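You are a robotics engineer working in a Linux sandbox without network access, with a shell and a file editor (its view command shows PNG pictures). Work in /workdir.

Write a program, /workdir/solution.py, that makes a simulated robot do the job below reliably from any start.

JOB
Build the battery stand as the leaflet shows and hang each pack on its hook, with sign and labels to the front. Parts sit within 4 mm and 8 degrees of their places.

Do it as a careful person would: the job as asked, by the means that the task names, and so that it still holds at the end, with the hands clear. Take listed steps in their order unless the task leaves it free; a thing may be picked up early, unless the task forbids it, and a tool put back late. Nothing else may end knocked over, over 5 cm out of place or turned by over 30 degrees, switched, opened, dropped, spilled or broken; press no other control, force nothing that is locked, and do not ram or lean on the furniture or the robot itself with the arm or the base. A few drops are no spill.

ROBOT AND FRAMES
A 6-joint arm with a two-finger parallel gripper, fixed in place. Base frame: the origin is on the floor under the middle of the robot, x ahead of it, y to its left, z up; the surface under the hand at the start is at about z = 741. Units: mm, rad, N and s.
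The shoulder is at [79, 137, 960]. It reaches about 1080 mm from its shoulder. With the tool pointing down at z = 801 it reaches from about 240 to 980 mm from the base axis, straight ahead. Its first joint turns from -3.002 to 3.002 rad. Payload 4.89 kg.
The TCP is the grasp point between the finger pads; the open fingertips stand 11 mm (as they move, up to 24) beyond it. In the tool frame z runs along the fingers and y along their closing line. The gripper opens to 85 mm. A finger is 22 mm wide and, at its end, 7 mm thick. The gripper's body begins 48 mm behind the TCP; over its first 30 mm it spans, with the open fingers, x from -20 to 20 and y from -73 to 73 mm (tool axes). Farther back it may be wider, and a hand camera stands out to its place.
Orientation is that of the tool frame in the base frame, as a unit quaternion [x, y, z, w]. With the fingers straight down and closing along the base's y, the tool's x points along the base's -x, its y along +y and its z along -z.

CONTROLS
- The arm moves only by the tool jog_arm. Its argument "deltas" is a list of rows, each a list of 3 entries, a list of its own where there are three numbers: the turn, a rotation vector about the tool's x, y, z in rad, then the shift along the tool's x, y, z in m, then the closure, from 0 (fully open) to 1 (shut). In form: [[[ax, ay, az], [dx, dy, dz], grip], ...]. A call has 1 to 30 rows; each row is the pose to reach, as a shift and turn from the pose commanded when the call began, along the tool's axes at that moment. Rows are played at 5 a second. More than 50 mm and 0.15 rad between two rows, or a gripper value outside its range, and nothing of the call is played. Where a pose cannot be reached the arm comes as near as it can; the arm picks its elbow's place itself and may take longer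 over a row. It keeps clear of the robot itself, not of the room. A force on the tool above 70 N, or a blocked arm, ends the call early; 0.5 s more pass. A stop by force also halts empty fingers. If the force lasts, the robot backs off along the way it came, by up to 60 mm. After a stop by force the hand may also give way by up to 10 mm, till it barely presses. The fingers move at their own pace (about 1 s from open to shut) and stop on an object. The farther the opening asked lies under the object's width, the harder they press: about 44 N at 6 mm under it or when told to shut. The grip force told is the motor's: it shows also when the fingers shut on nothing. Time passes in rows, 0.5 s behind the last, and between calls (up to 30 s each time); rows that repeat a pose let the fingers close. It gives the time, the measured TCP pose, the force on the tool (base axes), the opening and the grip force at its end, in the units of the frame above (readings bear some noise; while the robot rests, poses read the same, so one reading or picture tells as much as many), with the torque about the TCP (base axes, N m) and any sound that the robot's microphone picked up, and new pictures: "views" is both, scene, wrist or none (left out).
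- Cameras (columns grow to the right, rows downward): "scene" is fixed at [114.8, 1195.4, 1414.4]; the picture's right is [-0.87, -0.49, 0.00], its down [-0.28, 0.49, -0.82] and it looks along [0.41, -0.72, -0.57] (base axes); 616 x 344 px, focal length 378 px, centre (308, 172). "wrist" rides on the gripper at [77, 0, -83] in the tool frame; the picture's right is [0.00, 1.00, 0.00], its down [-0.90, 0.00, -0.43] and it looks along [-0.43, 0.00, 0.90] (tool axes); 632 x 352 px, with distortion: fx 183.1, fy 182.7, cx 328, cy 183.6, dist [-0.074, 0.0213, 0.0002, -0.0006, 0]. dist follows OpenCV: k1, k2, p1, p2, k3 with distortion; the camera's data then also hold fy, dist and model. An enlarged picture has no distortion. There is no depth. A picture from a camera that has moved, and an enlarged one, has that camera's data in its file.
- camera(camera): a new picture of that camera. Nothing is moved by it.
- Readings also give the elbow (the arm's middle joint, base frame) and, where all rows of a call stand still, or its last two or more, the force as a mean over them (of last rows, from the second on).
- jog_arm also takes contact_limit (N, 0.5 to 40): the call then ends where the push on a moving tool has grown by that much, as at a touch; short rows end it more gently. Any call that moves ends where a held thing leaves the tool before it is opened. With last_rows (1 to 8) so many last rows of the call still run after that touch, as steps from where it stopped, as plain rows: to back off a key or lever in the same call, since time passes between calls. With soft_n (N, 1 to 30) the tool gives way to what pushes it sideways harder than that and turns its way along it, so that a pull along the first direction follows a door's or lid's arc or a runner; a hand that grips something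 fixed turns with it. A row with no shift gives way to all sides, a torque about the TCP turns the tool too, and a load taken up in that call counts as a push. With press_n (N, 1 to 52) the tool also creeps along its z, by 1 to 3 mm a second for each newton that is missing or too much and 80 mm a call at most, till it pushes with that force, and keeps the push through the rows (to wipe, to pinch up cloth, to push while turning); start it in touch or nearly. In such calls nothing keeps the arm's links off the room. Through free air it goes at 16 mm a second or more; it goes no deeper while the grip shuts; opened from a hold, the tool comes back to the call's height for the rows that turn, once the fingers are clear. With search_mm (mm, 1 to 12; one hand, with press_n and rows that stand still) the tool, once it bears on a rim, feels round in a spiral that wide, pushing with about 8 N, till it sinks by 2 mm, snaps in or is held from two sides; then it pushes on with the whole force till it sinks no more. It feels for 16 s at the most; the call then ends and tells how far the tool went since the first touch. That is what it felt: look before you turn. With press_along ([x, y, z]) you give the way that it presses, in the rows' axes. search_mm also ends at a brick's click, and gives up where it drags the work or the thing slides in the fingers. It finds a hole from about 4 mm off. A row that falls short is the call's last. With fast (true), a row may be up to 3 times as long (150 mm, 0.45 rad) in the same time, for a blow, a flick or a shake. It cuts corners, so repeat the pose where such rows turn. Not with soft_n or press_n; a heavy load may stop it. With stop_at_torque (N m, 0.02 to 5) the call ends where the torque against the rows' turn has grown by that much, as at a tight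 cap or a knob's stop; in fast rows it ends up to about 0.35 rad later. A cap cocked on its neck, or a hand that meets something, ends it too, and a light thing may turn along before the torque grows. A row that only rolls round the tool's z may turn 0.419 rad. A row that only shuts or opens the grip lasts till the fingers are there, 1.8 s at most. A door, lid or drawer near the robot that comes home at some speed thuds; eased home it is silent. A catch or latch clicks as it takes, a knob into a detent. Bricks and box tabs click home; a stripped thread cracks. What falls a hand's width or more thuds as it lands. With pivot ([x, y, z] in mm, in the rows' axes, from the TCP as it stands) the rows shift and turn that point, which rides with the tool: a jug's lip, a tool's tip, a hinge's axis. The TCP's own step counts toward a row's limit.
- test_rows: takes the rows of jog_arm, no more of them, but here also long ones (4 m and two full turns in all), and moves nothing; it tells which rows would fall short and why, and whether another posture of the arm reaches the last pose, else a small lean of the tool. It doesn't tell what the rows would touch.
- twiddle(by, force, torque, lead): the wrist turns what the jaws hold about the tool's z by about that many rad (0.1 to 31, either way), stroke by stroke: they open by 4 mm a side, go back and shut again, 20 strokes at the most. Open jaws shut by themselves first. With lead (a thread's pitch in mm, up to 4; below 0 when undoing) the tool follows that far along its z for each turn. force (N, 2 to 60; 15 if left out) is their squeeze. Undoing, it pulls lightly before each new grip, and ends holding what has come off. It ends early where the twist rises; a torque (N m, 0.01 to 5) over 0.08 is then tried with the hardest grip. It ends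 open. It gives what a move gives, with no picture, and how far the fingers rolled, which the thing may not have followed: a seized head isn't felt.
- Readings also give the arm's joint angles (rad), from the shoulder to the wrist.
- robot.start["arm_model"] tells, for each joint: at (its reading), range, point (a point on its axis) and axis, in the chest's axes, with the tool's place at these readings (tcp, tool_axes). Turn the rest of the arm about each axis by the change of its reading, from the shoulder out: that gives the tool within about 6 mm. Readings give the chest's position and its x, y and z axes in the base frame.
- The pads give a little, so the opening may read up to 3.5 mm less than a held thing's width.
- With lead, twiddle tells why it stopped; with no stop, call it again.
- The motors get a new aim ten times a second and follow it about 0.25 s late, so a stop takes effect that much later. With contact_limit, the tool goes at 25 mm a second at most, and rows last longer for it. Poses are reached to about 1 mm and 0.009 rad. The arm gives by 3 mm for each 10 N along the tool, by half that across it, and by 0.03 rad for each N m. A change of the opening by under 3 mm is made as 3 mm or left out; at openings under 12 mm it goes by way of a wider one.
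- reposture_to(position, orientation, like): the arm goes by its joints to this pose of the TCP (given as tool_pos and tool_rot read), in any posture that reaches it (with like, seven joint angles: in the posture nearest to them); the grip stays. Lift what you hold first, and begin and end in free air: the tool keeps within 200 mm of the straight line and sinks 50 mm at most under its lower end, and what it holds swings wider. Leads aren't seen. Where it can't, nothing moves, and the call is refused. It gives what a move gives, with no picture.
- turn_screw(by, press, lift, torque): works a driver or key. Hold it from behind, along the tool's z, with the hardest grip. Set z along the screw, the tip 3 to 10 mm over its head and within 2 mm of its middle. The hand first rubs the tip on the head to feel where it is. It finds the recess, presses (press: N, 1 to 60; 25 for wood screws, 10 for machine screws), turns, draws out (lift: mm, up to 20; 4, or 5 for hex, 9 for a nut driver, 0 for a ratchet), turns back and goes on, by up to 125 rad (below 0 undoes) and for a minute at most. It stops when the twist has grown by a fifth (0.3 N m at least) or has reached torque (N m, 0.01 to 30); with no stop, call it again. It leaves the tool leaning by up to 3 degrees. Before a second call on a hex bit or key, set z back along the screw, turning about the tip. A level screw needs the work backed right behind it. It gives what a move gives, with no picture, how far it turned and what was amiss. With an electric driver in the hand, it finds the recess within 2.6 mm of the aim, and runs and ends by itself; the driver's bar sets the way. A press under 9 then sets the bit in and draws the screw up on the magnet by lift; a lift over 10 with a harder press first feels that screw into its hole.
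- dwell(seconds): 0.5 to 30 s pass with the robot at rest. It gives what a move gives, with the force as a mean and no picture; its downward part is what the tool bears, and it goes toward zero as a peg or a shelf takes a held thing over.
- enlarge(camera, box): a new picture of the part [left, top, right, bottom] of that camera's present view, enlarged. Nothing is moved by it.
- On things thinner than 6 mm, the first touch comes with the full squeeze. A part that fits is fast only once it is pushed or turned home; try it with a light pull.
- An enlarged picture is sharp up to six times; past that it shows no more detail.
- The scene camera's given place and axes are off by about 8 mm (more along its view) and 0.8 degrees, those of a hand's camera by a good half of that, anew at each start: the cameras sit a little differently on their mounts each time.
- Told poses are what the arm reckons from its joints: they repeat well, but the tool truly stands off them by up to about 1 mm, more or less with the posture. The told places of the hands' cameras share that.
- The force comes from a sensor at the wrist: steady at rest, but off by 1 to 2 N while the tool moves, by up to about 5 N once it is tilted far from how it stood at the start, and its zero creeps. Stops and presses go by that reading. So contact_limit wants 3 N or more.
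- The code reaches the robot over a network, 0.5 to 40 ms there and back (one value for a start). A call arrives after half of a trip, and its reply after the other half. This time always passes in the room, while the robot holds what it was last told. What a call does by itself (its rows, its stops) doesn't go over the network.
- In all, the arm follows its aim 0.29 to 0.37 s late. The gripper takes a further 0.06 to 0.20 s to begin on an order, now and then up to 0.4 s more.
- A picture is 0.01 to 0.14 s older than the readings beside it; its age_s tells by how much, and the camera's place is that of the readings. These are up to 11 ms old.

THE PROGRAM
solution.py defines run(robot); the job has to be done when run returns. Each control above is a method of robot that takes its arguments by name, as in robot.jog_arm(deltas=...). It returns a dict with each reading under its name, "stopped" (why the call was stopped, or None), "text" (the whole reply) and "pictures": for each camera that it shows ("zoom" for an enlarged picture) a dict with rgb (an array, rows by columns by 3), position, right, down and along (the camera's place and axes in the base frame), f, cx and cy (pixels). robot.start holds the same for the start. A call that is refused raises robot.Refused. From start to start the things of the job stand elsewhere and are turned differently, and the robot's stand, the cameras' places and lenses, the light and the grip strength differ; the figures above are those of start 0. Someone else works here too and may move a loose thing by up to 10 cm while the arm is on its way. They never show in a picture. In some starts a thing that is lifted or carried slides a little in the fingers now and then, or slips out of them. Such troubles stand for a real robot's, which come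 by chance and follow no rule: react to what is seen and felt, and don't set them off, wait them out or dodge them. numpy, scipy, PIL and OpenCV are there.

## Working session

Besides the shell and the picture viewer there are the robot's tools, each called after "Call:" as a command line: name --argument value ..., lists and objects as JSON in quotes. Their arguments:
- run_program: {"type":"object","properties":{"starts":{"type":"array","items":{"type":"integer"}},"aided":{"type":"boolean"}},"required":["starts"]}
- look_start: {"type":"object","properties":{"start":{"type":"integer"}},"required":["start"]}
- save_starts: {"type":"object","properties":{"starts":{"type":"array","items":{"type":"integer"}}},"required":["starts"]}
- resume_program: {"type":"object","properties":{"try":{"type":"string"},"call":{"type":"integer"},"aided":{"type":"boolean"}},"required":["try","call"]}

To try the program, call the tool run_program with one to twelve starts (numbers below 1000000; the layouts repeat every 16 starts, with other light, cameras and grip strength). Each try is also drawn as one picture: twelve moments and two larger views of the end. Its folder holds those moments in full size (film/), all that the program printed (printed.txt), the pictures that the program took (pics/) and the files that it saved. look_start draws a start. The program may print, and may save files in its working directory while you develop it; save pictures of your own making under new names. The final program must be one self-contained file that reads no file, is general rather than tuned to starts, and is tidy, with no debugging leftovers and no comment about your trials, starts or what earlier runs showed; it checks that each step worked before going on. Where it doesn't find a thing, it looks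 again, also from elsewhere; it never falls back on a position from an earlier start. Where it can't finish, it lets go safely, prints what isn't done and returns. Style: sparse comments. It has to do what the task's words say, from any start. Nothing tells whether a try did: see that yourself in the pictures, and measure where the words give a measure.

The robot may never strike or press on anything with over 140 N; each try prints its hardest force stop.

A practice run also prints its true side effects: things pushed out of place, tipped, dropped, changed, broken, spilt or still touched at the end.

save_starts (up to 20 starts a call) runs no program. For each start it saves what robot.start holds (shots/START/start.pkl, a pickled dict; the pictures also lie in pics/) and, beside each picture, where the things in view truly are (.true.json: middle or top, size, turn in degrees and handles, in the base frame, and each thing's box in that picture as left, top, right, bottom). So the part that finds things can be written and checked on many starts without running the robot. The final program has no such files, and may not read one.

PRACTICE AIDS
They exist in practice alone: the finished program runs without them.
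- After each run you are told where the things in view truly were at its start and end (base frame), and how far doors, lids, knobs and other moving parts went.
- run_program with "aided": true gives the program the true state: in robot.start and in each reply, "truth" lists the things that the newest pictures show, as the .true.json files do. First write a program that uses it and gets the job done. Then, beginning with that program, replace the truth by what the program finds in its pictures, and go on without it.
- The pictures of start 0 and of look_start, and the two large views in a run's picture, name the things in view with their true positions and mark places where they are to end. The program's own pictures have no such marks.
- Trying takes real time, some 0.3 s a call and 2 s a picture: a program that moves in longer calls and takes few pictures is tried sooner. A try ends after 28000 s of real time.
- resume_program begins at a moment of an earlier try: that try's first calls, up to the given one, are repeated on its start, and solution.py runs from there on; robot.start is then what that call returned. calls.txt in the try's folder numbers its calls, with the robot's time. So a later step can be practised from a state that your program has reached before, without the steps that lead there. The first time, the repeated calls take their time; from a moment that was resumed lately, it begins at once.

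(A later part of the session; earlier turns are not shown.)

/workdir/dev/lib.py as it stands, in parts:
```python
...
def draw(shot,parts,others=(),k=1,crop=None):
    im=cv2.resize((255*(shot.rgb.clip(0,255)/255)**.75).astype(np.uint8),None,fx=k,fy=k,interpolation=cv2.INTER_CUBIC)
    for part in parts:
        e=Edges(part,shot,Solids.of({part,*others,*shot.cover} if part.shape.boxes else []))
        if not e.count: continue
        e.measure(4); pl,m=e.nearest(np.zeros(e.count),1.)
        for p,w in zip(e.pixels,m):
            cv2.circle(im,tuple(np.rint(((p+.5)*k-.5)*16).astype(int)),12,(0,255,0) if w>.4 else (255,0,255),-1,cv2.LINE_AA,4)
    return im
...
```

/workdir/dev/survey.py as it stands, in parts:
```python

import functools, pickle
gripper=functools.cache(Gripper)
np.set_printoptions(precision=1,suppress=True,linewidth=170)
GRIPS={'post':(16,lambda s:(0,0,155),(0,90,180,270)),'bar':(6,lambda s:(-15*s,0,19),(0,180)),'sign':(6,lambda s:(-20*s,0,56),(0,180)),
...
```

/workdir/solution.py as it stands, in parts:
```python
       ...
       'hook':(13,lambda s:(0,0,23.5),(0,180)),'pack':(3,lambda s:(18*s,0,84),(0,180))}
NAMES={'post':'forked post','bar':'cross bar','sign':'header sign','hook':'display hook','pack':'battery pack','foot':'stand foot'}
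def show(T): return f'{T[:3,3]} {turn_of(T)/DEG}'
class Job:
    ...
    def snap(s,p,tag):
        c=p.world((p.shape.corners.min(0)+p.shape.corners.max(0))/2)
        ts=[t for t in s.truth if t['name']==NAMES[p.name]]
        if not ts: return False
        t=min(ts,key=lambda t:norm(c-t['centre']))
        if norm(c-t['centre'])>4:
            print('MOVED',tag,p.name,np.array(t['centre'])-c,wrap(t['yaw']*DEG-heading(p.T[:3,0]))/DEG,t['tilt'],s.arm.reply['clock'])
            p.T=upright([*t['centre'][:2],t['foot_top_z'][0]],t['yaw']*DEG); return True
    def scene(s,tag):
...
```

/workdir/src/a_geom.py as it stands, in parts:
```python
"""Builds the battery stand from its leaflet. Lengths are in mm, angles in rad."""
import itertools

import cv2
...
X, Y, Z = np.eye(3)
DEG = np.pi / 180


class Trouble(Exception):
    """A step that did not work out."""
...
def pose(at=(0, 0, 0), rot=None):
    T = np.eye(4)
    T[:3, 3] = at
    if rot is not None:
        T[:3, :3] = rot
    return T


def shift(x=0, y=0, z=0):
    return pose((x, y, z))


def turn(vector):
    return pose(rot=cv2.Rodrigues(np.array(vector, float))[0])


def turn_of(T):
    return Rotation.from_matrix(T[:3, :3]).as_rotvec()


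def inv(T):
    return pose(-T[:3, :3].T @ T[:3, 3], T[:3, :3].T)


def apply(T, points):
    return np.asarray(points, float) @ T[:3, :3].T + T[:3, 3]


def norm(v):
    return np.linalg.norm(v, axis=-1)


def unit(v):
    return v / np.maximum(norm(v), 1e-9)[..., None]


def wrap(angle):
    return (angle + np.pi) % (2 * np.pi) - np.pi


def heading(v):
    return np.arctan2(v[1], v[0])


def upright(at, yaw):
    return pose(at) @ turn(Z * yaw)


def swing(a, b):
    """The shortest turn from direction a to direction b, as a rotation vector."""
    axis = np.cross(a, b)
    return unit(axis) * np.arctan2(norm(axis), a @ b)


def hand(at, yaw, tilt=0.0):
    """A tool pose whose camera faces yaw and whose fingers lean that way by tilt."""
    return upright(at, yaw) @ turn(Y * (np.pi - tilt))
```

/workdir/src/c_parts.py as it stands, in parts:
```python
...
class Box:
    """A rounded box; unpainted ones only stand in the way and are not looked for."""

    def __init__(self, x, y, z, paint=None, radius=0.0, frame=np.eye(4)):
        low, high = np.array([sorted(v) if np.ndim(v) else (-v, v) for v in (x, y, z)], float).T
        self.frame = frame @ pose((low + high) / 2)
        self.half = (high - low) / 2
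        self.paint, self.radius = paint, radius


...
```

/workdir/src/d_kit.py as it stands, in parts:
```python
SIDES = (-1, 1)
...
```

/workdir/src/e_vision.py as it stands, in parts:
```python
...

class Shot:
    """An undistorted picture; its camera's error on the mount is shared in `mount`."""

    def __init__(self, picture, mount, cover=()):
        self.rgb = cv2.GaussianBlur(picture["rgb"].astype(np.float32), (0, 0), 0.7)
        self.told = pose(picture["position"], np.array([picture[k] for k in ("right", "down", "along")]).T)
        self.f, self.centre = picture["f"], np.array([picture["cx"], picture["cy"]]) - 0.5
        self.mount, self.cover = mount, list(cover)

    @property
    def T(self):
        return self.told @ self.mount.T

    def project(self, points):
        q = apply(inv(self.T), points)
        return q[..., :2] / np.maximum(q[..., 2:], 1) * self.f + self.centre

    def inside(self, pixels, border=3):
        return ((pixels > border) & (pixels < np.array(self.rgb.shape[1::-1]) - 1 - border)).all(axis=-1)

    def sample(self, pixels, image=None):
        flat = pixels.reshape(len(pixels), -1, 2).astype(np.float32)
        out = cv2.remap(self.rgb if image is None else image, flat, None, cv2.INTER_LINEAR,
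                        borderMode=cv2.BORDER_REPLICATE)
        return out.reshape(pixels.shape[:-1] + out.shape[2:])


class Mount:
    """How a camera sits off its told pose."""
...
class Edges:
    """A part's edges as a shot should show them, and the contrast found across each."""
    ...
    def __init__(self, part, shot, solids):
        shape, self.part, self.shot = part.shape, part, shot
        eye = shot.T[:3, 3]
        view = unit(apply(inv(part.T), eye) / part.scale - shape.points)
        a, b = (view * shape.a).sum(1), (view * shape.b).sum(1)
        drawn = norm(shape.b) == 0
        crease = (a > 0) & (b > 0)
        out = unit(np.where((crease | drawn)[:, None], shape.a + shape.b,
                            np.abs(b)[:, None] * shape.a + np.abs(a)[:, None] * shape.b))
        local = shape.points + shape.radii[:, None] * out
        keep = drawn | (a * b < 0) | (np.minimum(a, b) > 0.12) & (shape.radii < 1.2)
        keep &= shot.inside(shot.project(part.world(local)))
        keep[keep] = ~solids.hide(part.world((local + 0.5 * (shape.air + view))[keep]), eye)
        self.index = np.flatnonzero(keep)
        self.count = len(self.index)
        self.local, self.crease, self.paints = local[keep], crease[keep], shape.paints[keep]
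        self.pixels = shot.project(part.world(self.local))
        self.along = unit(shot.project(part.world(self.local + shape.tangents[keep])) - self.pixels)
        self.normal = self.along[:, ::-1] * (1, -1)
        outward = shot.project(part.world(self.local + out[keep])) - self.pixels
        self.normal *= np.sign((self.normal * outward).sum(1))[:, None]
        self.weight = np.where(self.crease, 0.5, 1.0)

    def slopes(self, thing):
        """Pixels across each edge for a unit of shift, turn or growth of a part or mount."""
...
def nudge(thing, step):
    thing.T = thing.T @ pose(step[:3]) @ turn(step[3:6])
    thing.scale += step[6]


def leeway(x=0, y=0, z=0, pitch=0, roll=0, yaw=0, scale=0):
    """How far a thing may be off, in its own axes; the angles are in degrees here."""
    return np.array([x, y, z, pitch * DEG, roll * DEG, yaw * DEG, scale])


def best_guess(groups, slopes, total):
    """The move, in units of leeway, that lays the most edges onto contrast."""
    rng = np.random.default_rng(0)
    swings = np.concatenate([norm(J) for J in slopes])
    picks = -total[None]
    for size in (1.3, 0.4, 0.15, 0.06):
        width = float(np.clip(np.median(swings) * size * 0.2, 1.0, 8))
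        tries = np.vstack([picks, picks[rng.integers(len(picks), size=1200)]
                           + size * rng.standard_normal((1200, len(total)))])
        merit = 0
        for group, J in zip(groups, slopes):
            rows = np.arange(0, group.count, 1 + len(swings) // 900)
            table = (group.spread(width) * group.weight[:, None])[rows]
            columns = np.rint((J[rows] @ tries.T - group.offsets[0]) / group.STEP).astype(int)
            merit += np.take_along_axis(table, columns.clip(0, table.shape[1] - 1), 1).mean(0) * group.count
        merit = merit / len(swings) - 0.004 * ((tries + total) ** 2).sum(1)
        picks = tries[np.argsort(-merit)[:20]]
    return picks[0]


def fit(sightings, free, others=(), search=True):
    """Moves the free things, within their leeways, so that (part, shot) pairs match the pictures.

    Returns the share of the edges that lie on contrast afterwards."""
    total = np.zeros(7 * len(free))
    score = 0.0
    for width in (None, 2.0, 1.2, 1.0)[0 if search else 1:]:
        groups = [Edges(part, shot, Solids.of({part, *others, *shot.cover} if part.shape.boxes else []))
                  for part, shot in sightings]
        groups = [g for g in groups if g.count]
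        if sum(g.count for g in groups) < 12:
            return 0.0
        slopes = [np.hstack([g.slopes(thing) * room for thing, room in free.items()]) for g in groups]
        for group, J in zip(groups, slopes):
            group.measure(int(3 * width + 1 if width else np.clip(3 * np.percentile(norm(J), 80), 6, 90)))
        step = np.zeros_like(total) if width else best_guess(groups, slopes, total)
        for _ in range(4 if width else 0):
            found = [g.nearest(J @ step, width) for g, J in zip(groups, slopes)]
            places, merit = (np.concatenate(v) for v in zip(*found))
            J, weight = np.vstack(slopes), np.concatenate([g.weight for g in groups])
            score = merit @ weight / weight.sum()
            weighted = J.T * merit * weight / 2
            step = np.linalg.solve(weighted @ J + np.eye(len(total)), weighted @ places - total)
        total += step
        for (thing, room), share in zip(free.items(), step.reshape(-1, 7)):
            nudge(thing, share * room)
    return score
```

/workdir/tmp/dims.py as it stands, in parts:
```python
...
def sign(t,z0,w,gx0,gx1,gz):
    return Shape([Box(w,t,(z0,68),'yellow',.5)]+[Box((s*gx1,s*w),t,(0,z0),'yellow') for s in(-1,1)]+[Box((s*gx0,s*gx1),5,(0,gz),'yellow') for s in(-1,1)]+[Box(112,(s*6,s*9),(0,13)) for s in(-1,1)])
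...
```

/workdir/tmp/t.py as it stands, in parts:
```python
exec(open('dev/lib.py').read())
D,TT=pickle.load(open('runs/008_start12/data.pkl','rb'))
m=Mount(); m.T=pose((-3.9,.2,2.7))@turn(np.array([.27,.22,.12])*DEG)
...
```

View /workdir/tmp/a.png

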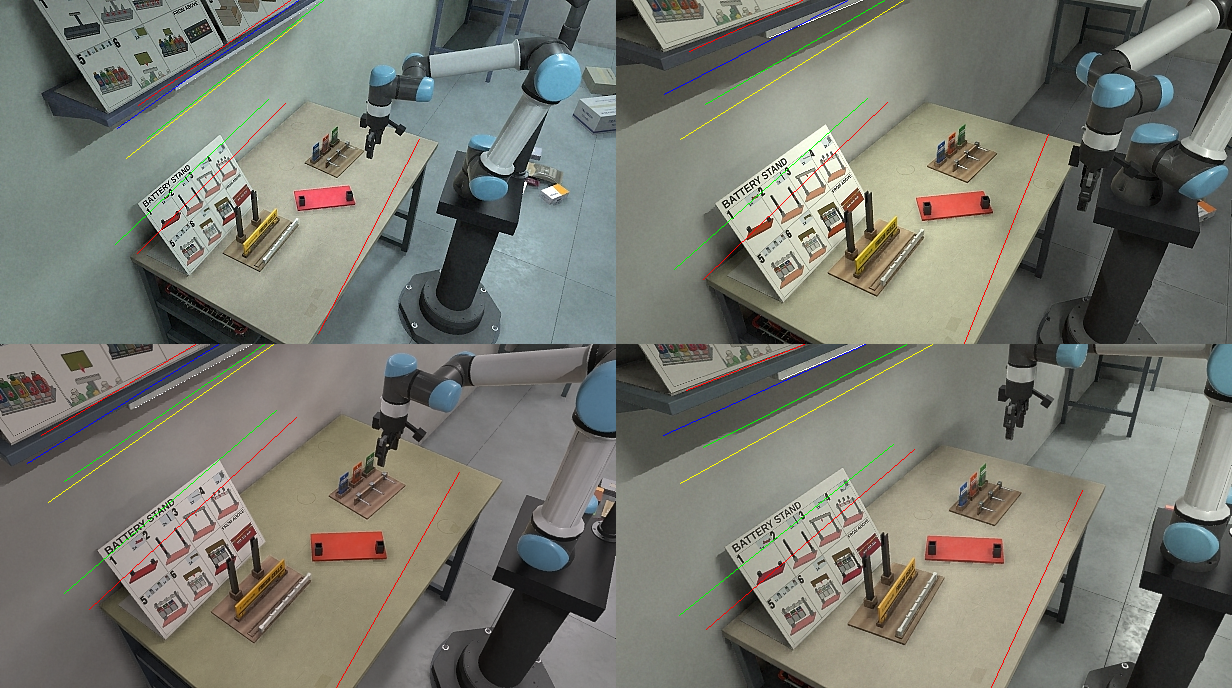

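```bash
cd /workdir && mkdir -p old && cp -r src old/src1 && python - <<'E'
import re
s=open('src/a_geom.py').read()
s=s.replace('import itertools\n','import functools\nimport itertools\n')
s=s.replace('DEG = np.pi / 180\n','DEG = np.pi / 180\nSIDES = (-1, 1)\nCUBE = np.array(list(itertools.product(SIDES, repeat=3)))\n')
s+='''

def direction(azimuth, tilt):
    """The unit vector that leans from straight up by tilt, toward azimuth."""
    return np.array([np.cos(azimuth) * np.sin(tilt), np.sin(azimuth) * np.sin(tilt), np.cos(tilt)])


def lean(T):
    """How far a tool pose is from pointing straight down."""
    return np.arccos(np.clip(-T[2, 2], -1, 1))
'''
open('src/a_geom.py','w').write(s)
E
rm src/b_arm.py src/c_parts.py src/d_kit.py
cat > src/b_parts.py <<'E'


class Box:
    """A rounded box; unpainted ones only stand in the way and are not looked for."""

    def __init__(self, x, y, z, paint=None, radius=0.0, frame=np.eye(4)):
        low, high = np.array([sorted(v) if np.ndim(v) else (-v, v) for v in (x, y, z)], float).T
        self.frame = frame @ pose((low + high) / 2)
        self.half = (high - low) / 2
        self.paint, self.radius = paint, radius


class Solids:
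    """Boxes in one frame, for tests on many points, rays or other boxes at once."""

    def __init__(self, frames=(), halves=()):
        self.frames = np.reshape(frames, (-1, 4, 4))
        self.halves = np.reshape(halves, (-1, 3))
        self.centres, self.axes = self.frames[:, :3, 3], self.frames[:, :3, :3]

    @classmethod
    def of(cls, boxes):
        return cls([box.frame for box in boxes], [box.half for box in boxes])

    def __add__(self, other):
        return Solids(np.concatenate([self.frames, other.frames]), np.vstack([self.halves, other.halves]))

    def moved(self, T, scale=1.0):
        frames = self.frames.copy()
        frames[:, :3, 3] *= scale
        return Solids(T @ frames, self.halves * scale)

    def local(self, points):
        return (points[None] - self.centres[:, None]) @ self.axes

    def distances(self, points):
        return norm(np.maximum(np.abs(self.local(points)) - self.halves[:, None], 0))

    def contain(self, points):
        return (self.distances(points) == 0).any(axis=0)

    def hide(self, points, eye):
        start = self.local(eye[None])
        way = self.local(points) - start + 1e-9
        a, b = (-self.halves[:, None] - start) / way, (self.halves[:, None] - start) / way
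        enter, leave = np.minimum(a, b).max(axis=2), np.maximum(a, b).min(axis=2)
        return ((0 < enter) & (enter < leave) & (enter < 1)).any(axis=0)

    def gap(self, other, limit=30.0):
        """The least room between these boxes and the others, up to limit; negative on overlap."""
        j, i = np.nonzero(other.distances(self.centres) - norm(self.halves) < limit)
        A, B = self.axes[i].transpose(0, 2, 1), other.axes[j].transpose(0, 2, 1)
        crossed = np.cross(A[:, :, None], B[:, None]).reshape(-1, 9, 3)
        lines = np.concatenate([A, B, unit(crossed + 1e-6 * A[:, :1])], axis=1)
        room = (np.abs(lines @ (self.centres[i] - other.centres[j])[..., None])
                - np.abs(lines @ self.axes[i]) @ self.halves[i, :, None]
                - np.abs(lines @ other.axes[j]) @ other.halves[j, :, None])
        return room.max(axis=1).min(initial=limit)


class Shape:
    """Boxes, with points inside them and along their edges to look for in pictures.

    pinches: (closing axis, width, spot) for each way to grip it, the usual one first.
    twin: it is the same when turned front to back. label: the box that is printed on at its front."""

    def __init__(self, boxes, outlines=(), pinches=(), twin=False, label=None):
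        self.boxes, self.pinches, self.twin, self.label = boxes, pinches, twin, label
        self.solids = Solids.of(boxes)
        painted = [box for box in boxes if box.paint]
        rows = [row for box in painted for row in self.edges(box)]
        for start, end, out, paint in outlines:
            start, end, out = (np.array(v, float) for v in (start, end, out))
            rows += [(p, unit(end - start), out, 0 * out, 0 * out, 0, paint) for p in self.spread(start, end)]
        if rows:
            (self.points, self.tangents, self.a, self.b, self.air,
             self.radii, self.paints) = map(np.array, zip(*rows))
        if painted:
            self.corners = np.vstack([apply(box.frame, CUBE * box.half) for box in painted])
            self.centre = (self.corners.min(axis=0) + self.corners.max(axis=0)) / 2

    def edges(self, box):
        """Rows of point, tangent, the two faces' normals, the way into the open, radius and paint."""
        for i, sa, sb in itertools.product(range(3), SIDES, SIDES):
            j, k = (i + 1) % 3, (i + 2) % 3
            axes, reach = box.frame[:3, :3].T, box.half[i] - box.radius
            if reach < 0.5:
                continue
            a, b = sa * axes[j], sb * axes[k]
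            middle = box.frame[:3, 3] + a * box.half[j] + b * box.half[k]
            points = self.spread(middle - reach * axes[i], middle + reach * axes[i])
            sides = np.array([a + b, a - b, b - a])
            vacant = np.array([~self.solids.contain(points + 0.1 * side) for side in sides]).T
            for point, free in zip(points, vacant):
                if free.sum() % 2:
                    radius = box.radius * free[0]
                    yield point - radius * (a + b), axes[i], a, b, sides[free][0], radius, box.paint

    @staticmethod
    def spread(start, end):
        count = int(np.ceil(2.2 * np.sqrt(norm(end - start))))
        return start + np.outer((np.arange(count) + 1) / (count + 1), end - start)


class Part:
    """A shape at a pose (x along its front, y to its back, z up), and the part it stands in."""

    def __init__(self, name, shape, T=np.eye(4), scale=1.0, base=None):
        self.name, self.shape, self.T, self.scale, self.base = name, shape, T, scale, base
        self.lost = False

    @property
    def centre(self):
        return self.world(self.shape.centre)

    @property
    def corners(self):
        return self.world(self.shape.corners)

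    @property
    def solids(self):
        return self.shape.solids.moved(self.T, self.scale)

    def at(self, x=0, y=0, z=0):
        return self.T @ pose(np.array([x, y, z]) * self.scale)

    def world(self, points):
        return apply(self.T, np.array(points) * self.scale)

    def placed(self, T):
        return Part(self.name, self.shape, T, self.scale)
E
cat > src/c_kit.py <<'E'


# ---------------------------------------------------------------- the kit, at scale 1

HOOK_PLACES = {"orange": -58, "green": 0, "blue": 58}


def pocket(x, y, inner, top):
    a, b = inner
    return ([Box(a + 3, (s * b, s * (b + 3)), (8, top), frame=shift(x, y)) for s in SIDES]
            + [Box((s * a, s * (a + 3)), b, (8, top), frame=shift(x, y)) for s in SIDES])


FOOT = Shape([Box(122, 58, (0, 12), "red", 1.3)]
             + [Box(12.3, 12.3, (12, 50), "black", frame=shift(100 * s, 30)) for s in SIDES])
POST = Shape([Box(8, 8, (0, 137), "black")] + [Box(8, (3.4 * s, 8 * s), (137, 175), "black") for s in SIDES],
             pinches=[(axis, 16, (0, 0, z)) for z in (140, 120, 95) for axis in (1, 0)], twin=True)
BAR = Shape([Box(109.2, 3, (0, 22), "white", 0.5)]
            + [Box((109.2 * s, 121 * s), 5.7, (0, 22), "white", 1.0) for s in SIDES]
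            + [Box(1.6, 3, (22, 27), "white", frame=shift(x + 12.5 * s))
               for x in HOOK_PLACES.values() for s in SIDES],
            pinches=[(1, 6, (x, 0, 18.5)) for x in (0, -29, 29)] + [(2, 22, (29 * s, 0, 11)) for s in SIDES],
            twin=True)
HOOK = Shape([Box(8, 6.5, (20, 28), "steel", 0.6),
              Box(2, (-4, -50), (6, 10), "steel", 2),
              Box(2, (2, -11), 2, "steel", 2, shift(0, -48.5, 8) @ turn(-X * 13.5 * DEG))]
             + [Box(8, (3.5 * s, 6.5 * s), (0, 20), "steel") for s in SIDES],
             pinches=[(1, 13, (0, 0, 22.5)), (0, 16, (0, 0, 20))])
SIGN = Shape([Box(108, 3, (20, 68), "yellow", 0.5)]
             + [Box((91.2 * s, 108 * s), 3, (0, 20), "yellow") for s in SIDES]
             + [Box((80 * s, 91.2 * s), 5, (0, 20), "yellow") for s in SIDES],
             pinches=[(1, 6, (x, 0, 42)) for x in (0, -29, 29)] + [(2, 48, (29 * s, 0, 44)) for s in SIDES],
             label=Box(85, 3, (34, 54)))
PACKS = {paint: Shape([Box(24, 1.5, (0, 92), paint, 0.4), Box(23, 8, (0, 60))],
                      pinches=[(1, 3, (18 * s, 0, 74)) for s in SIDES] + [(0, 48, (0, 0, z)) for z in (50, 30)],
                      label=Box(19, 1.5, (63, 72)))
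         for paint in HOOK_PLACES}
FRAME_BOARD = Shape([Box(135, 85, (0, 8), "wood", 0.8)] + pocket(0, 0, (108.6, 5.6), 21)
                    + pocket(0, -62, (121.6, 6.4), 14)
                    + pocket(-50, 60, (8.6, 8.6), 36) + pocket(50, 60, (8.6, 8.6), 36))
HOOK_BOARD = Shape([Box(120, 90, (0, 8), "wood", 0.8), Box(102, (-18, -12), (8, 42), "wood", 0.5)]
                   + [box for x in (-78, 0, 78) for box in pocket(x, 55, (24.6, 8.6), 26)])

# Generous bounds, from the frame board, on the leaflet and on the wall with its shelf.
LEAFLET = Shape([Box(270, (0, 30), (0, 335), frame=shift(0, 108) @ turn(-X * 36 * DEG))])
WALL = Shape([Box(1500, (340, 600), (0, 1200)), Box(1500, (140, 600), (570, 1200))])
TABLE = Shape([Box(2000, 2000, (-50, 0))])
PEDESTAL = Shape([Box((-160, 170), 150, (0, 1000))])
TABLE_HEIGHT = 741

CAMERA = pose((77, 0.5, -83.2), np.array([[0, 1, 0], [-0.9027, 0, -0.4303], [-0.4303, 0, 0.9027]]).T)
OPEN_FINGERS = Shape([], [line for s in SIDES for line in (
    ((-11, 42.5 * s, -24), (-11, 42.5 * s, 4), -s * Y, "black"),
    ((-5, 42.7 * s, 11), (5, 42.7 * s, 11), -s * Y, "black"),
    ((11, 48.95 * s, -1), (11, 48.95 * s, 5), s * Y, "black"),
    ((10, 43.5 * s, 8.35), (10, 48.5 * s, 8.35), Z, "black"),
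    ((16, 9 * s, -51.75), (16, 15 * s, -51.75), Z, "black"))])


def fingertip(width):
    """How far the fingertips stand beyond the TCP at this opening."""
    return np.sqrt(57.15 ** 2 - (width / 2 - 5) ** 2) - 32.7


@functools.lru_cache(maxsize=200)
def gripper(width):
    """The bulk of the hand and its camera at this opening, in the tool's frame."""
    y, z = width / 2, fingertip(width)
    boxes = [Box(20, 20, (-52, -62)), Box(38, 43, (-60, -150)), Box(42, 42, (-150, -300)),
             Box(24, 23, (-30, -1), frame=CAMERA), Box((30, 90), 15, (-105, -150))]
    for s in SIDES:
        boxes += [Box(11, (s * y, s * (y + 6.5)), (z - 4, z - 38)),
                  Box(7, (s * y, s * (y + 6.5)), (z, z - 4)),
                  Box(8, (s * (y + 6), s * (y + 13)), (z - 10, z - 40)),
                  Box(20, (s * (y + 1), s * (y + 16)), (z - 37, -62)),
                  Box(14, (s * (y + 10), s * (y + 31)), (z - 45, z - 68)),
                  Box(14, (s * 20, s * max(y + 31, 64)), (z - 68, -90))]
    return Solids.of(boxes)
E
python - <<'E'
s=open('/workdir/src/e_vision.py').read()
a=s.index('class Shot:'); b=s.index('    @property\n    def T(self):')
s=s[:a]+'''class Shot:
    """An undistorted picture, shrunk to a focal length of `most` pixels at the most.

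    Shots from one camera share its `mount`; `cover` is the robot's own bulk at the time."""

    def __init__(self, picture, mount, cover, most=np.inf):
        k = min(1.0, most / picture["f"])
        rgb = cv2.resize(picture["rgb"].astype(np.float32), None, fx=k, fy=k, interpolation=cv2.INTER_AREA)
        self.rgb = cv2.GaussianBlur(rgb, (0, 0), 0.7)
        self.told, self.mount, self.cover = camera_pose(picture), mount, cover
        self.f, self.centre = picture["f"] * k, np.array([picture["cx"], picture["cy"]]) * k - 0.5

'''+s[b:]
s=s.replace('''class Shot:''','''def camera_pose(picture):
    return pose(picture["position"], np.array([picture[k] for k in ("right", "down", "along")]).T)


class Shot:''')
a=s.index('def leeway('); b=s.index('def best_guess(')
s=s[:a]+'''def leeway(x=0, y=0, z=0, pitch=0, roll=0, yaw=0, scale=0, frame=np.eye(4)):
    """How far a thing may be off, in a frame given in its own; the angles are in degrees here."""
    R, ways = frame[:3, :3], np.eye(7)
    ways[:3, :3] = ways[3:6, 3:6] = R
    ways[:3, 3:6] = np.cross(frame[:3, 3], R.T).T
    return ways * [x, y, z, pitch * DEG, roll * DEG, yaw * DEG, scale]


'''+s[b:]
s=s.replace('def fit(sightings, free, others=(), search=True):','def fit(sightings, free, others=Solids(), search=True):')
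s=s.replace('''        groups = [Edges(part, shot, Solids.of({part, *others, *shot.cover} if part.shape.boxes else []))
                  for part, shot in sightings]
''','''        groups = [Edges(part, shot, part.solids + others + shot.cover) for part, shot in sightings]
''')
s=s.replace('g.slopes(thing) * room','g.slopes(thing) @ room').replace('nudge(thing, share * room)','nudge(thing, room @ share)')
s=s.replace('''        keep[keep] = ~solids.hide(part.world((local + 0.5 * (shape.air + view))[keep]), eye)
''','''        keep[keep] = drawn[keep] | ~solids.hide(part.world((local + 0.5 * (shape.air + view))[keep]), eye)
''')
open('/workdir/src/d_vision.py','w').write(s)
import os; os.remove('/workdir/src/e_vision.py')
E
cat > src/f_arm.py <<'E'


# ---------------------------------------------------------------- moving

class Chain:
    """The arm's kinematics, for choosing poses that it can reach."""

    def __init__(self, start):
        model = start["arm_model"]
        chest = pose(start["chest position"], np.array(start["chest axes"]).T)
        used = [i for i, axis in enumerate(model["axis"]) if any(axis)]
        self.home = np.array(model["at"])[used]
        self.range = np.array(model["range"])[used]
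        self.points = apply(chest, np.array(model["point"])[used])
        self.axes = unit(np.array(model["axis"])[used] @ chest[:3, :3].T)
        self.tool = tool_pose(start)

    def forward(self, q):
        """The tool's pose, and each joint's axis and a point on it."""
        R, t = np.eye(3), np.zeros(3)
        axes, points = [], []
        for axis, point, angle in zip(self.axes, self.points, q - self.home):
            axes.append(R @ axis)
            points.append(R @ point + t)
            R = R @ cv2.Rodrigues(axis * angle)[0]
            t = points[-1] - R @ point
        return pose(t, R) @ self.tool, np.array(axes), np.array(points)

    def links(self, q):
        """The bulk of the forearm and the wrist."""
        _, axes, points = self.forward(q)
        ends = [*points[2:5], points[5] - 100 * axes[5]]
        boxes = []
        for a, b, before, beyond in zip(ends, ends[1:], (50, 45, 40), (35, 55, 55)):
            along = unit(b - a)
            frame = upright(a, heading(along)) @ turn(-Y * np.arcsin(along[2]))
            boxes.append(Box((-before, norm(b - a) + beyond), 42, 42, frame=frame))
        return Solids.of(boxes)

    def bearing(self, point):
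        return heading(point - self.points[0])

    def joints(self, T, margin=0.25):
        """Joint angles for a tool pose in the starting posture, or None."""
        q = self.home.copy()
        q[0] += wrap(self.bearing(apply(T, -300 * Z)) - self.bearing(self.tool[:3, 3]))
        plumb = turn(swing(T[:3, 2], -Z)) @ T
        q[5] += heading(self.forward(q)[0][:3, :3].T @ plumb[:3, 0])
        for _ in range(25):
            now, axes, points = self.forward(q)
            error = np.r_[(T - now)[:3, 3] / 300, turn_of(T @ inv(now))]
            if norm(error) < 2e-3:
                q[5] = wrap(q[5])
                room = np.minimum(q - self.range[:, 0], self.range[:, 1] - q)
                good = room[:5].min() > margin and room[5] > margin / 3 and abs(np.sin(q[4])) > 0.15 + margin
                return q if good else None
            jacobian = np.hstack([np.cross(axes, now[:3, 3] - points) / 300, axes]).T
            step = np.linalg.solve(jacobian.T @ jacobian + 1e-3 * np.eye(6), jacobian.T @ error)
            q += step / max(1, norm(step) / 0.6)
        return None

    def line(self, A, B, step=40.0, angle=0.13):
        """Poses on the straight way from A to B, rolling the way that the wrist allows."""
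        leans = [swing(-Z, T[:3, 2]) for T in (A, B)]
        yaws = [heading(-(turn(-v) @ T)[:3, 0]) for v, T in zip(leans, (A, B))]
        roll = wrap(yaws[1] - yaws[0])
        if abs(roll) > 0.15 or norm((B - A)[:3, 3]) > 60:
            qa, qb = self.joints(A, -0.1), self.joints(B, -0.1)
            if qa is not None and qb is not None:
                allowed = (qb[0] - qa[0]) - (qb[5] - qa[5])
                roll = allowed + wrap(roll - allowed)
        sweep = abs(roll) + norm(leans[1] - leans[0])
        count = int(np.ceil(max(norm((B - A)[:3, 3]) / step, sweep / angle, 1)))
        return [pose(A[:3, 3] + k * (B - A)[:3, 3]) @ turn(leans[0] + k * (leans[1] - leans[0]))
                @ hand((0, 0, 0), yaws[0] + k * roll) for k in np.arange(1, count + 1) / count]


def tool_pose(reply):
    return pose(reply["tool_pos"], Rotation.from_quat(reply["tool_rot"]).as_matrix())


class Mover:
    """Moves the tool, and what it holds, clear of the things that it knows."""

    def __init__(self, robot):
        self.robot = robot
        self.chain = Chain(robot.start)
        self.table = Part("table", TABLE, shift(z=TABLE_HEIGHT))
        self.parts = [self.table, Part("pedestal", PEDESTAL)]
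        self.held = self.hold = None
        self.closure = 0.0
        self.read(robot.start)
        self.aim = self.tool.copy()

    def read(self, reply):
        self.tool = tool_pose(reply)
        self.angles = np.delete(reply["joint angles"], 2)
        self.width = reply["grip_width"]
        self.force = np.array(reply.get("mean force", reply["contact_force"]))
        if self.held:
            self.held.T = self.tool @ self.hold

    def play(self, poses, **options):
        """Runs through the poses; returns why it was stopped, or None."""
        for first in range(0, len(poses), 30):
            chunk, before = poses[first:first + 30], self.width
            steps = [inv(self.aim) @ T for T in chunk]
            rows = [[turn_of(D).tolist(), (D[:3, 3] / 1000).tolist(), self.closure] for D in steps]
            reply = self.robot.jog_arm(deltas=rows, **options)
            self.read(reply)
            stopped = reply["stopped"]
            if not stopped and norm((chunk[-1] - self.tool)[:3, 3]) > 12:
                stopped = "the arm fell short"
            self.aim = (self.tool if stopped else chunk[-1]).copy()
            if self.held and (self.width < 0.4 * before or "left the tool" in (stopped or "")):
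                part, self.held = self.held, None
                part.lost = True
                raise Trouble(f"the {part.name} slipped out of the fingers")
            if stopped:
                return stopped
        return None

    def move(self, T, step=40.0, **options):
        return self.play(self.chain.line(self.aim, T, step) + [T], **options)

    def grip(self, width):
        self.closure = float(np.clip(1 - width / 85, 0, 1))
        self.play([self.aim])

    def settle(self, T, point):
        """Corrects the aim until this point of the tool's frame reads as it should at pose T."""
        for _ in range(4):
            error, twist = apply(T, point) - apply(self.tool, point), turn_of(T @ inv(self.tool))
            aim = self.aim.copy()
            if np.abs(twist).max() > 0.007:
                aim[:3, :3] = turn(0.7 * twist)[:3, :3] @ aim[:3, :3]
                error = (T - self.tool)[:3, 3]
            elif np.abs(error).max() < 0.55:
                return
            self.play([pose(np.clip(0.9 * error, -2, 2) * (np.abs(error) > 0.45)) @ aim] * 2)

    def things(self, *skip):
        return sum((p.solids for p in self.parts if not (p.lost or p is self.held or p in skip)), Solids())

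    def load(self):
        """The hand and what it holds, in the tool's frame."""
        carried = self.held.shape.solids.moved(self.hold, self.held.scale) if self.held else Solids()
        return gripper(self.width) + carried

    def clearance(self, T, things, load, margin=0.25):
        """The room around the arm and its load at a tool pose; far below zero if out of reach."""
        q = self.chain.joints(T, margin)
        return -np.inf if q is None else (load.moved(T) + self.chain.links(q)).gap(things)

    def raised(self, T, z):
        """The pose at height z, drawn in until it is within reach."""
        T = shift(z=z - T[2, 3]) @ T
        for _ in range(12):
            if self.chain.joints(T, 0.2) is not None:
                break
            T = pose(-20 * direction(self.chain.bearing(T[:3, 3]), np.pi / 2)) @ T
        return T

    def route(self, B):
        """The poses of a free way to B, or None."""
        A, things, load = self.aim, self.things(), self.load()
        ends = [(T[:3, 3], self.clearance(T, things, load, -0.1)) for T in (A, B)]

        def free(T):
            need = min(18, *(room - 1.5 + 0.3 * max(0, norm(T[:3, 3] - at) - 45) for at, room in ends))
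            return self.clearance(T, things, load, 0.1) > max(need, -5)

        for rise in (None, 0, 30, 60, 100, 140, 190, 240, 300):
            via = [] if rise is None else [self.raised(T, max(A[2, 3], B[2, 3]) + rise) for T in (A, B)]
            legs = list(zip([A] + via, via + [B]))
            if all(free(T) for a, b in legs for T in self.chain.line(a, b, 20, 0.2)):
                return [T for a, b in legs for T in self.chain.line(a, b) + [b]] + [B]
        return None

    def go(self, B, route=None):
        route = route or self.route(B)
        stopped = self.play(route) if route else "there is no free way for the arm"
        if stopped:
            raise Trouble(stopped)
E
cat > src/g_observer.py <<'E'


# ---------------------------------------------------------------- looking

class Observer(Mover):
    """Takes pictures and keeps the model of the things true to them."""
    GRAIN = 0.3

    def __init__(self, robot):
        super().__init__(robot)
        self.mounts = {"wrist": Mount(), "scene": Mount()}

    def zoom(self, camera, box, most=np.inf):
        picture = self.robot.enlarge(camera=camera, box=[float(v) for v in box])["pictures"]["zoom"]
        cover = gripper(self.width).moved(self.tool) + self.chain.links(self.angles)
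        return Shot(picture, self.mounts[camera], cover, most)

    def look(self, points, camera="wrist", margin=8):
        """An enlarged picture of the points, and of the margin around them, from where the camera is."""
        lens = self.robot.start["pictures"][camera]
        told = self.tool @ CAMERA if camera == "wrist" else camera_pose(lens)
        q = apply(inv(told @ self.mounts[camera].T), (points[:, None] + margin * CUBE).reshape(-1, 3))
        rays = np.c_[np.clip(q[:, :2] / np.maximum(q[:, 2:], 5), -2, 2), np.ones(len(q))]
        matrix = np.array([[lens["f"], 0, lens["cx"]], [0, lens["f"], lens["cy"]], [0, 0, 1]])
        pixels = cv2.projectPoints(rays, 0 * X, 0 * X, matrix, np.array(lens.get("dist", np.zeros(5))))[0][:, 0]
        size = np.array(lens["rgb"].shape[1::-1])
        low, high = np.clip(pixels.min(axis=0), 0, size), np.clip(pixels.max(axis=0), 0, size)
        half = np.maximum((high - low) / 2, size / 11.8)
        middle = np.clip((low + high) / 2, half, size - half)
        return self.zoom(camera, [*(middle - half), *(middle + half)], max(q[:, 2].mean(), 80) / self.GRAIN)

    def view(self, points, toward, distance=220, skip=()):
        """Brings the hand's camera to see the points, from as near the direction `toward` as it can."""
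        centre = (points.min(axis=0) + points.max(axis=0)) / 2
        distance = max(distance, 2 * norm(points - centre).max())
        things, load, screens = self.things(), self.load(), self.things(self.table, *skip)
        options = []
        for azimuth, tilt, far in itertools.product(range(0, 360, 30), (10, 22, 35, 48), (1, 1.35)):
            back = direction(heading(toward) + azimuth * DEG, tilt * DEG)
            eye = centre + back * distance * far
            cost = norm(back - toward) + 0.3 * far + 0.7 * screens.hide(points, eye).mean()
            for roll in range(0, 360, 45):
                T = (pose(eye) @ turn(swing(Z, back)) @ hand((0, 0, 0), heading(back) + roll * DEG, -10 * DEG)
                     @ pose(-CAMERA[:3, 3]))
                x, y, z = (apply(inv(T), points) - CAMERA[:3, 3]).T
                missed = ((x < -0.58 * z) | (x > 0.33 * z) | (np.abs(y) > 1.2 * z)).mean()
                options.append((cost + 1.5 * missed + 0.2 * lean(T) + 0.05 * norm(T[:3, 0] - self.aim[:3, 0]), T))
        for _, T in sorted(options, key=lambda option: option[0]):
            route = self.clearance(T, things, load) > 22 and self.route(T)
            if route:
                return self.go(T, route)
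        raise Trouble("the camera can't get a view")
E
cat > dev/lib.py.new <<'E'
E
rm dev/lib.py.new; sed -i 's/Solids.of({part,\*others,\*shot.cover} if part.shape.boxes else \[\])/part.solids+(others or Solids())+shot.cover/' dev/lib.py; python -c "exec(open('dev/lib.py').read()); print(gripper(10).gap(POST.solids.moved(shift(z=30))))"
```

```text
5.550000000000011
```

```bash
cd /workdir && cat > src/h_handler.py <<'E'


# ---------------------------------------------------------------- handling

class Handler(Observer):
    """Grips parts, carries them and puts them down."""
    PAD = np.array(list(itertools.product(range(-10, 11, 4), SIDES, (-1, -3, -5, -7, -9, -12, -16, -20))))

    def plan(self, part, start, goals, pinches):
        """The best grip for taking the part from start to a goal: tool pose in the part, width; or None."""
        options = []
        for (rank, (axis, width, spot)), angle, side in itertools.product(enumerate(pinches), range(48), SIDES):
            y = side * np.eye(3)[axis]
            z = turn(y * angle * 7.5 * DEG)[:3, (axis + 1) % 3]
            G = pose(np.array(spot) * part.scale, np.c_[np.cross(y, z), y, z]) @ shift(z=-fingertip(width))
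            for goal in goals:
                a, b = lean(start @ G), lean(goal @ G)
                if a < 65 * DEG and b < 95 * DEG:
                    blind = max(0, spot[0] * G[0, 0])
                    options.append((a * a + b * b + 0.05 * rank + 0.016 * blind, G, width * part.scale, goal))
        things, best, grip = self.things(part), np.inf, None
        for cost, G, width, goal in sorted(options, key=lambda option: option[0]):
            if cost >= best:
                break
            joints = [self.chain.joints(shift(z=z) @ T @ G) for T in (start, goal) for z in (0, 70)]
            if any(q is None for q in joints):
                continue
            G, touch = self.deepest(part, G, width, (start, goal), things)
            a, b = joints[0][5], joints[2][5]
            if touch >= 4:
                cost += 0.02 * (abs(a) + abs(b) + abs(a - b)) + 8 / touch
                if cost < best:
                    best, grip = cost, (G, width)
        return grip

    def deepest(self, part, G, width, places, things):
        """The grip, pushed on as far as there is room at all places, and how much of a pad then touches."""
        body = part.shape.solids.moved(np.eye(4), part.scale)
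        bulk = gripper(width) + sum((gripper(width + 14).moved(shift(z=-z)) for z in (0, 25, 50, 70)), Solids())
        for depth in np.arange(10, -12, -1.5):
            H = G @ shift(z=depth)
            if (gripper(width + 2).moved(H).gap(body, 2) > 0.5
                    and all(bulk.moved(T @ H).gap(things, 2) > 1 for T in places)):
                if min(self.clearance(T @ H, things, Solids()) for T in places) < 8:
                    break
                pads = self.PAD * (1, width / 2 - 0.3, 1) + Z * fingertip(width)
                return H, body.contain(apply(H, pads)).sum() / 2
        return G, 0

    def take(self, part, G, width):
        """From above the grip G, with the fingers open: closes on the part and lifts it."""
        T = part.T @ G
        if self.move(T @ shift(z=-2), 5, contact_limit=8):
            if norm((T - self.tool)[:3, 3]) > 5:
                raise Trouble(f"something is in the way of the {part.name}")
        else:
            self.settle(T, 15 * Z)
        self.grip(0)
        self.play([self.aim] * 2)
        if not max(width - 3.5, 1) < self.width < width + 2.5:
            raise Trouble(f"the fingers missed the {part.name}")
        hold = inv(self.tool) @ part.T
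        pads = shift(z=fingertip(width) - 8)
        hold = pads @ turn(swing(hold[:3, :3] @ G[:3, 1], Y)) @ inv(pads) @ hold
        self.held, self.hold = part, shift(y=-(hold @ G)[1, 3]) @ hold
        if self.move(shift(z=45) @ self.aim, 5, contact_limit=15):
            raise Trouble(f"the {part.name} is caught")

    def lower(self, height):
        """Lowers the held part until it bears on something; returns how far above the height that is."""
        for limit in (5, 9):
            way = max(self.held.T[2, 3] - height, 0)
            steps = np.r_[np.arange(1.5, min(way, 8), 1.5), np.arange(9, way - 1, 3), way + np.arange(7)]
            stopped = self.play([shift(z=-z) @ self.aim for z in steps], contact_limit=limit)
            left = self.held.T[2, 3] - height
            if not stopped or left < 2.5 or way - left < 9:
                break
        return left

    def release(self):
        self.held = None
        self.grip(self.width + 12)
        self.play([self.aim @ shift(z=-z) for z in (0, 5, 15, 30, 50, 70, 70)])
E
cat > dev/collect3.py <<'E'

import pickle
NAMES={'post':'forked post','bar':'cross bar','sign':'header sign','hook':'display hook','pack':'battery pack','foot':'stand foot'}
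class Dev(Handler):
    def zoom(s,camera,box,most=np.inf):
        o=s.robot.enlarge(camera=camera,box=[float(v) for v in box]); pic=o['pictures']['zoom']; s.truth=o['truth']
        cover=gripper(s.width).moved(s.tool)+s.chain.links(s.angles)
        s.log.append(dict(tag=s.tag,camera=camera,pic=pic,most=most,cover=(cover.frames,cover.halves),truth=s.truth,mount=s.mounts[camera].T.copy(),tool=s.tool.copy(),width=s.width,
             parts=[(p.name,getattr(p,'key',None),p.T.copy(),p.scale,p.lost) for p in s.parts]))
        return Shot(pic,s.mounts[camera],cover,most)
def run(robot):
    s=Dev(robot); s.log=[]
    TT=[]
    for t in robot.start['truth']:
        if not any(t['name']==o['name'] and t['centre']==o['centre'] for o in TT): TT.append(t)
    g=lambda n:[t for t in TT if t['name']==n]
    k=g('stand foot')[0]['size'][0]/244; z0=g('stand foot')[0]['foot_top_z'][0]
    rng=np.random.default_rng(int(robot.start['tool_pos'][0]*10))
    mk=lambda n,sh,t,off=(0,0,0):Part(n,sh,upright([*t['centre'][:2],t['foot_top_z'][0]],t['yaw']*DEG)@pose(np.array(off)*k),k)
    foot=mk('foot',FOOT,g('stand foot')[0]); sign=mk('sign',SIGN,g('header sign')[0]); bar=mk('bar',BAR,g('cross bar')[0])
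    key=lambda t:np.array(t['centre'])@sign.T[:3,0]
    posts=[mk('post',POST,t) for t in sorted(g('forked post'),key=key)][::-1]; hooks=[mk('hook',HOOK,t,(0,26.3,1)) for t in sorted(g('display hook'),key=key)]
    packs=[mk('pack',PACKS[c],t) for c,t in zip(('blue','orange','green'),sorted(g('battery pack'),key=key))]
    for p,c in zip(packs,('blue','orange','green')): p.key=c
    s.table.T=shift(z=z0)
    s.parts+=[foot,sign,bar,*posts,*hooks,*packs,Part('fb',FRAME_BOARD,sign.at(z=-8),k),Part('leaflet',LEAFLET,sign.at(z=-8)),Part('wall',WALL,sign.at(z=-8)),Part('hb',HOOK_BOARD,packs[1].at(0,-55,-8),k)]
    def sweep(b):
        s.go(hand(s.chain.points[0]*(1,1,0)+490*direction(b,np.pi/2)+Z*1110,b,5*DEG))
    try:
        sweep(s.chain.bearing(s.tool[:3,3])); s.tag='fingers'
        fing=Part('f',OPEN_FINGERS,s.tool); fs=[(fing,s.zoom('wrist',b)) for b in([150,185,506,352],[185,190,290,280],[366,190,471,280])]
        m=s.mounts['wrist']; print(fit(fs[:1],{m:leeway(4,4,4,.5,.5,.5)}),fit(fs,{m:leeway(1,1,1,.3,.3,.3)}))
        s.tag='wide'; s.zoom('wrist',[0,0,632,352])
        c=foot.T[:3,3]
        for d in(-30,0,30):
            sweep(s.chain.bearing(c)+d*DEG); s.tag='sweep'; s.look(c+np.array([430*direction(a,np.pi/2) for a in np.arange(0,6.2,.5)]))
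        s.tag='scene'; s.look(np.vstack([p.corners for p in [foot,sign,*posts,*packs]]),'scene')
        order=[posts[0],hooks[0],packs[1],bar,hooks[1],packs[2*rng.integers(2)],sign]
        for n in rng.permutation(7)[:4]:
            p=order[n]
            G,w=s.plan(p,p.T,[p.T],p.shape.pinches)
            s.closure=1-(w+14)/85; s.go(p.T@G@shift(z=-70)); s.take(p,G,w)
            for _ in range(50):
                u=rng.uniform(.2,1.1); at=(p.T[:3,3]*(1-u)+c*u+rng.normal(0,30,3))*(1,1,0)+Z*(z0+rng.uniform(70,200))
                B=upright(at,heading(p.T[:3,0])+rng.uniform(-1.5,1.5))@inv(s.hold)
                if s.clearance(B,s.things(),s.load())>15: break
            s.go(B); s.held=None; s.closure=0; s.play([s.aim@shift(0,y,0) for y in(0,0,10,20)]); s.play([s.aim]*8)
            p.lost=True; at=at*(1,1,0)+Z*z0; b=s.chain.bearing(at)
            ring=at+np.array([230*direction(a,np.pi/2) for a in np.arange(0,6.2,.5)])
            seen=[]
            for a in(180,60,-60):
                s.view(at+(ring-at)*.7,direction(b+a*DEG,25*DEG),380); s.tag=('far',s.parts.index(p),at); s.look(ring); seen+=s.truth
            ts=[t for t in seen if t['name']==NAMES[p.name] and all(norm(np.array(t['centre'])-o['centre'])>6 for o in TT if o['name']==t['name'])]
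            print(p.name,at,ts[:1])
            if not ts: continue
            t=min(ts,key=lambda t:norm(t['centre']-at)); TT.append(t); r=norm(p.corners-p.centre).max()+25
            ring=t['centre']+np.array([r*direction(a,np.pi/2) for a in np.arange(0,6.2,.5)])
            for a in(-60,60,180):
                s.view(t['centre']+(ring-t['centre'])*.7,direction(b+a*DEG,35*DEG)); s.tag=('near',s.parts.index(p),t); s.look(ring)
    except Trouble as e: print('TROUBLE',e)
    pickle.dump(s.log,open('data.pkl','wb'))
    print('\n'*3000)
E
cat src/*.py dev/collect3.py > solution.py; python -c "import solution"
```

```text
(no output)
```

Call:
run_program --starts '[5]' --aided true

```text
start 5: the program ran to its end; ended at 225 s after 101 calls; force stops 0; side effects: none; picture: runs/011_start5/film.png
truly, at the start (base frame, mm): stand foot middle [529.0, 340.0, 756.0], turned 80.0 degrees; forked post middle [581.0, 674.0, 823.0], turned -87.0 degrees; forked post middle [587.0, 580.0, 823.0], turned -87.0 degrees; cross bar middle [469.0, 620.0, 753.0], turned -87.0 degrees; header sign middle [528.0, 624.0, 772.0], turned -87.0 degrees; display hook middle [500.0, 131.0, 766.0], turned -89.0 degrees; battery pack middle [593.0, 60.0, 783.0], turned -89.0 degrees; display hook middle [502.0, 58.0, 766.0], turned -89.0 degrees; battery pack middle [595.0, -14.0, 783.0], turned -89.0 degrees; display hook middle [504.0, -16.0, 766.0], turned -89.0 degrees; battery pack middle [591.0, 133.0, 783.0], turned -89.0 degrees; hook and battery board middle [541.0, 59.0, 752.0], turned -89.0 degrees
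truly, at the end (base frame, mm): stand foot middle [528.0, 340.0, 756.0], turned 80.0 degrees; forked post middle [581.0, 674.0, 823.0], turned -87.0 degrees; forked post middle [638.0, 333.0, 740.0], turned 1.0 degrees; cross bar middle [469.0, 620.0, 753.0], turned -87.0 degrees; header sign middle [600.0, 363.0, 750.0], turned -87.0 degrees; display hook middle [500.0, 131.0, 766.0], turned -89.0 degrees; battery pack middle [717.0, 212.0, 740.0], turned 87.0 degrees; display hook middle [502.0, 57.0, 766.0], turned -89.0 degrees; battery pack middle [595.0, -14.0, 783.0], turned -89.0 degrees; display hook middle [504.0, -16.0, 766.0], turned -89.0 degrees; battery pack middle [514.0, 201.0, 748.0], turned -59.0 degrees; hook and battery board middle [541.0, 58.0, 752.0], turned -89.0 degrees
```

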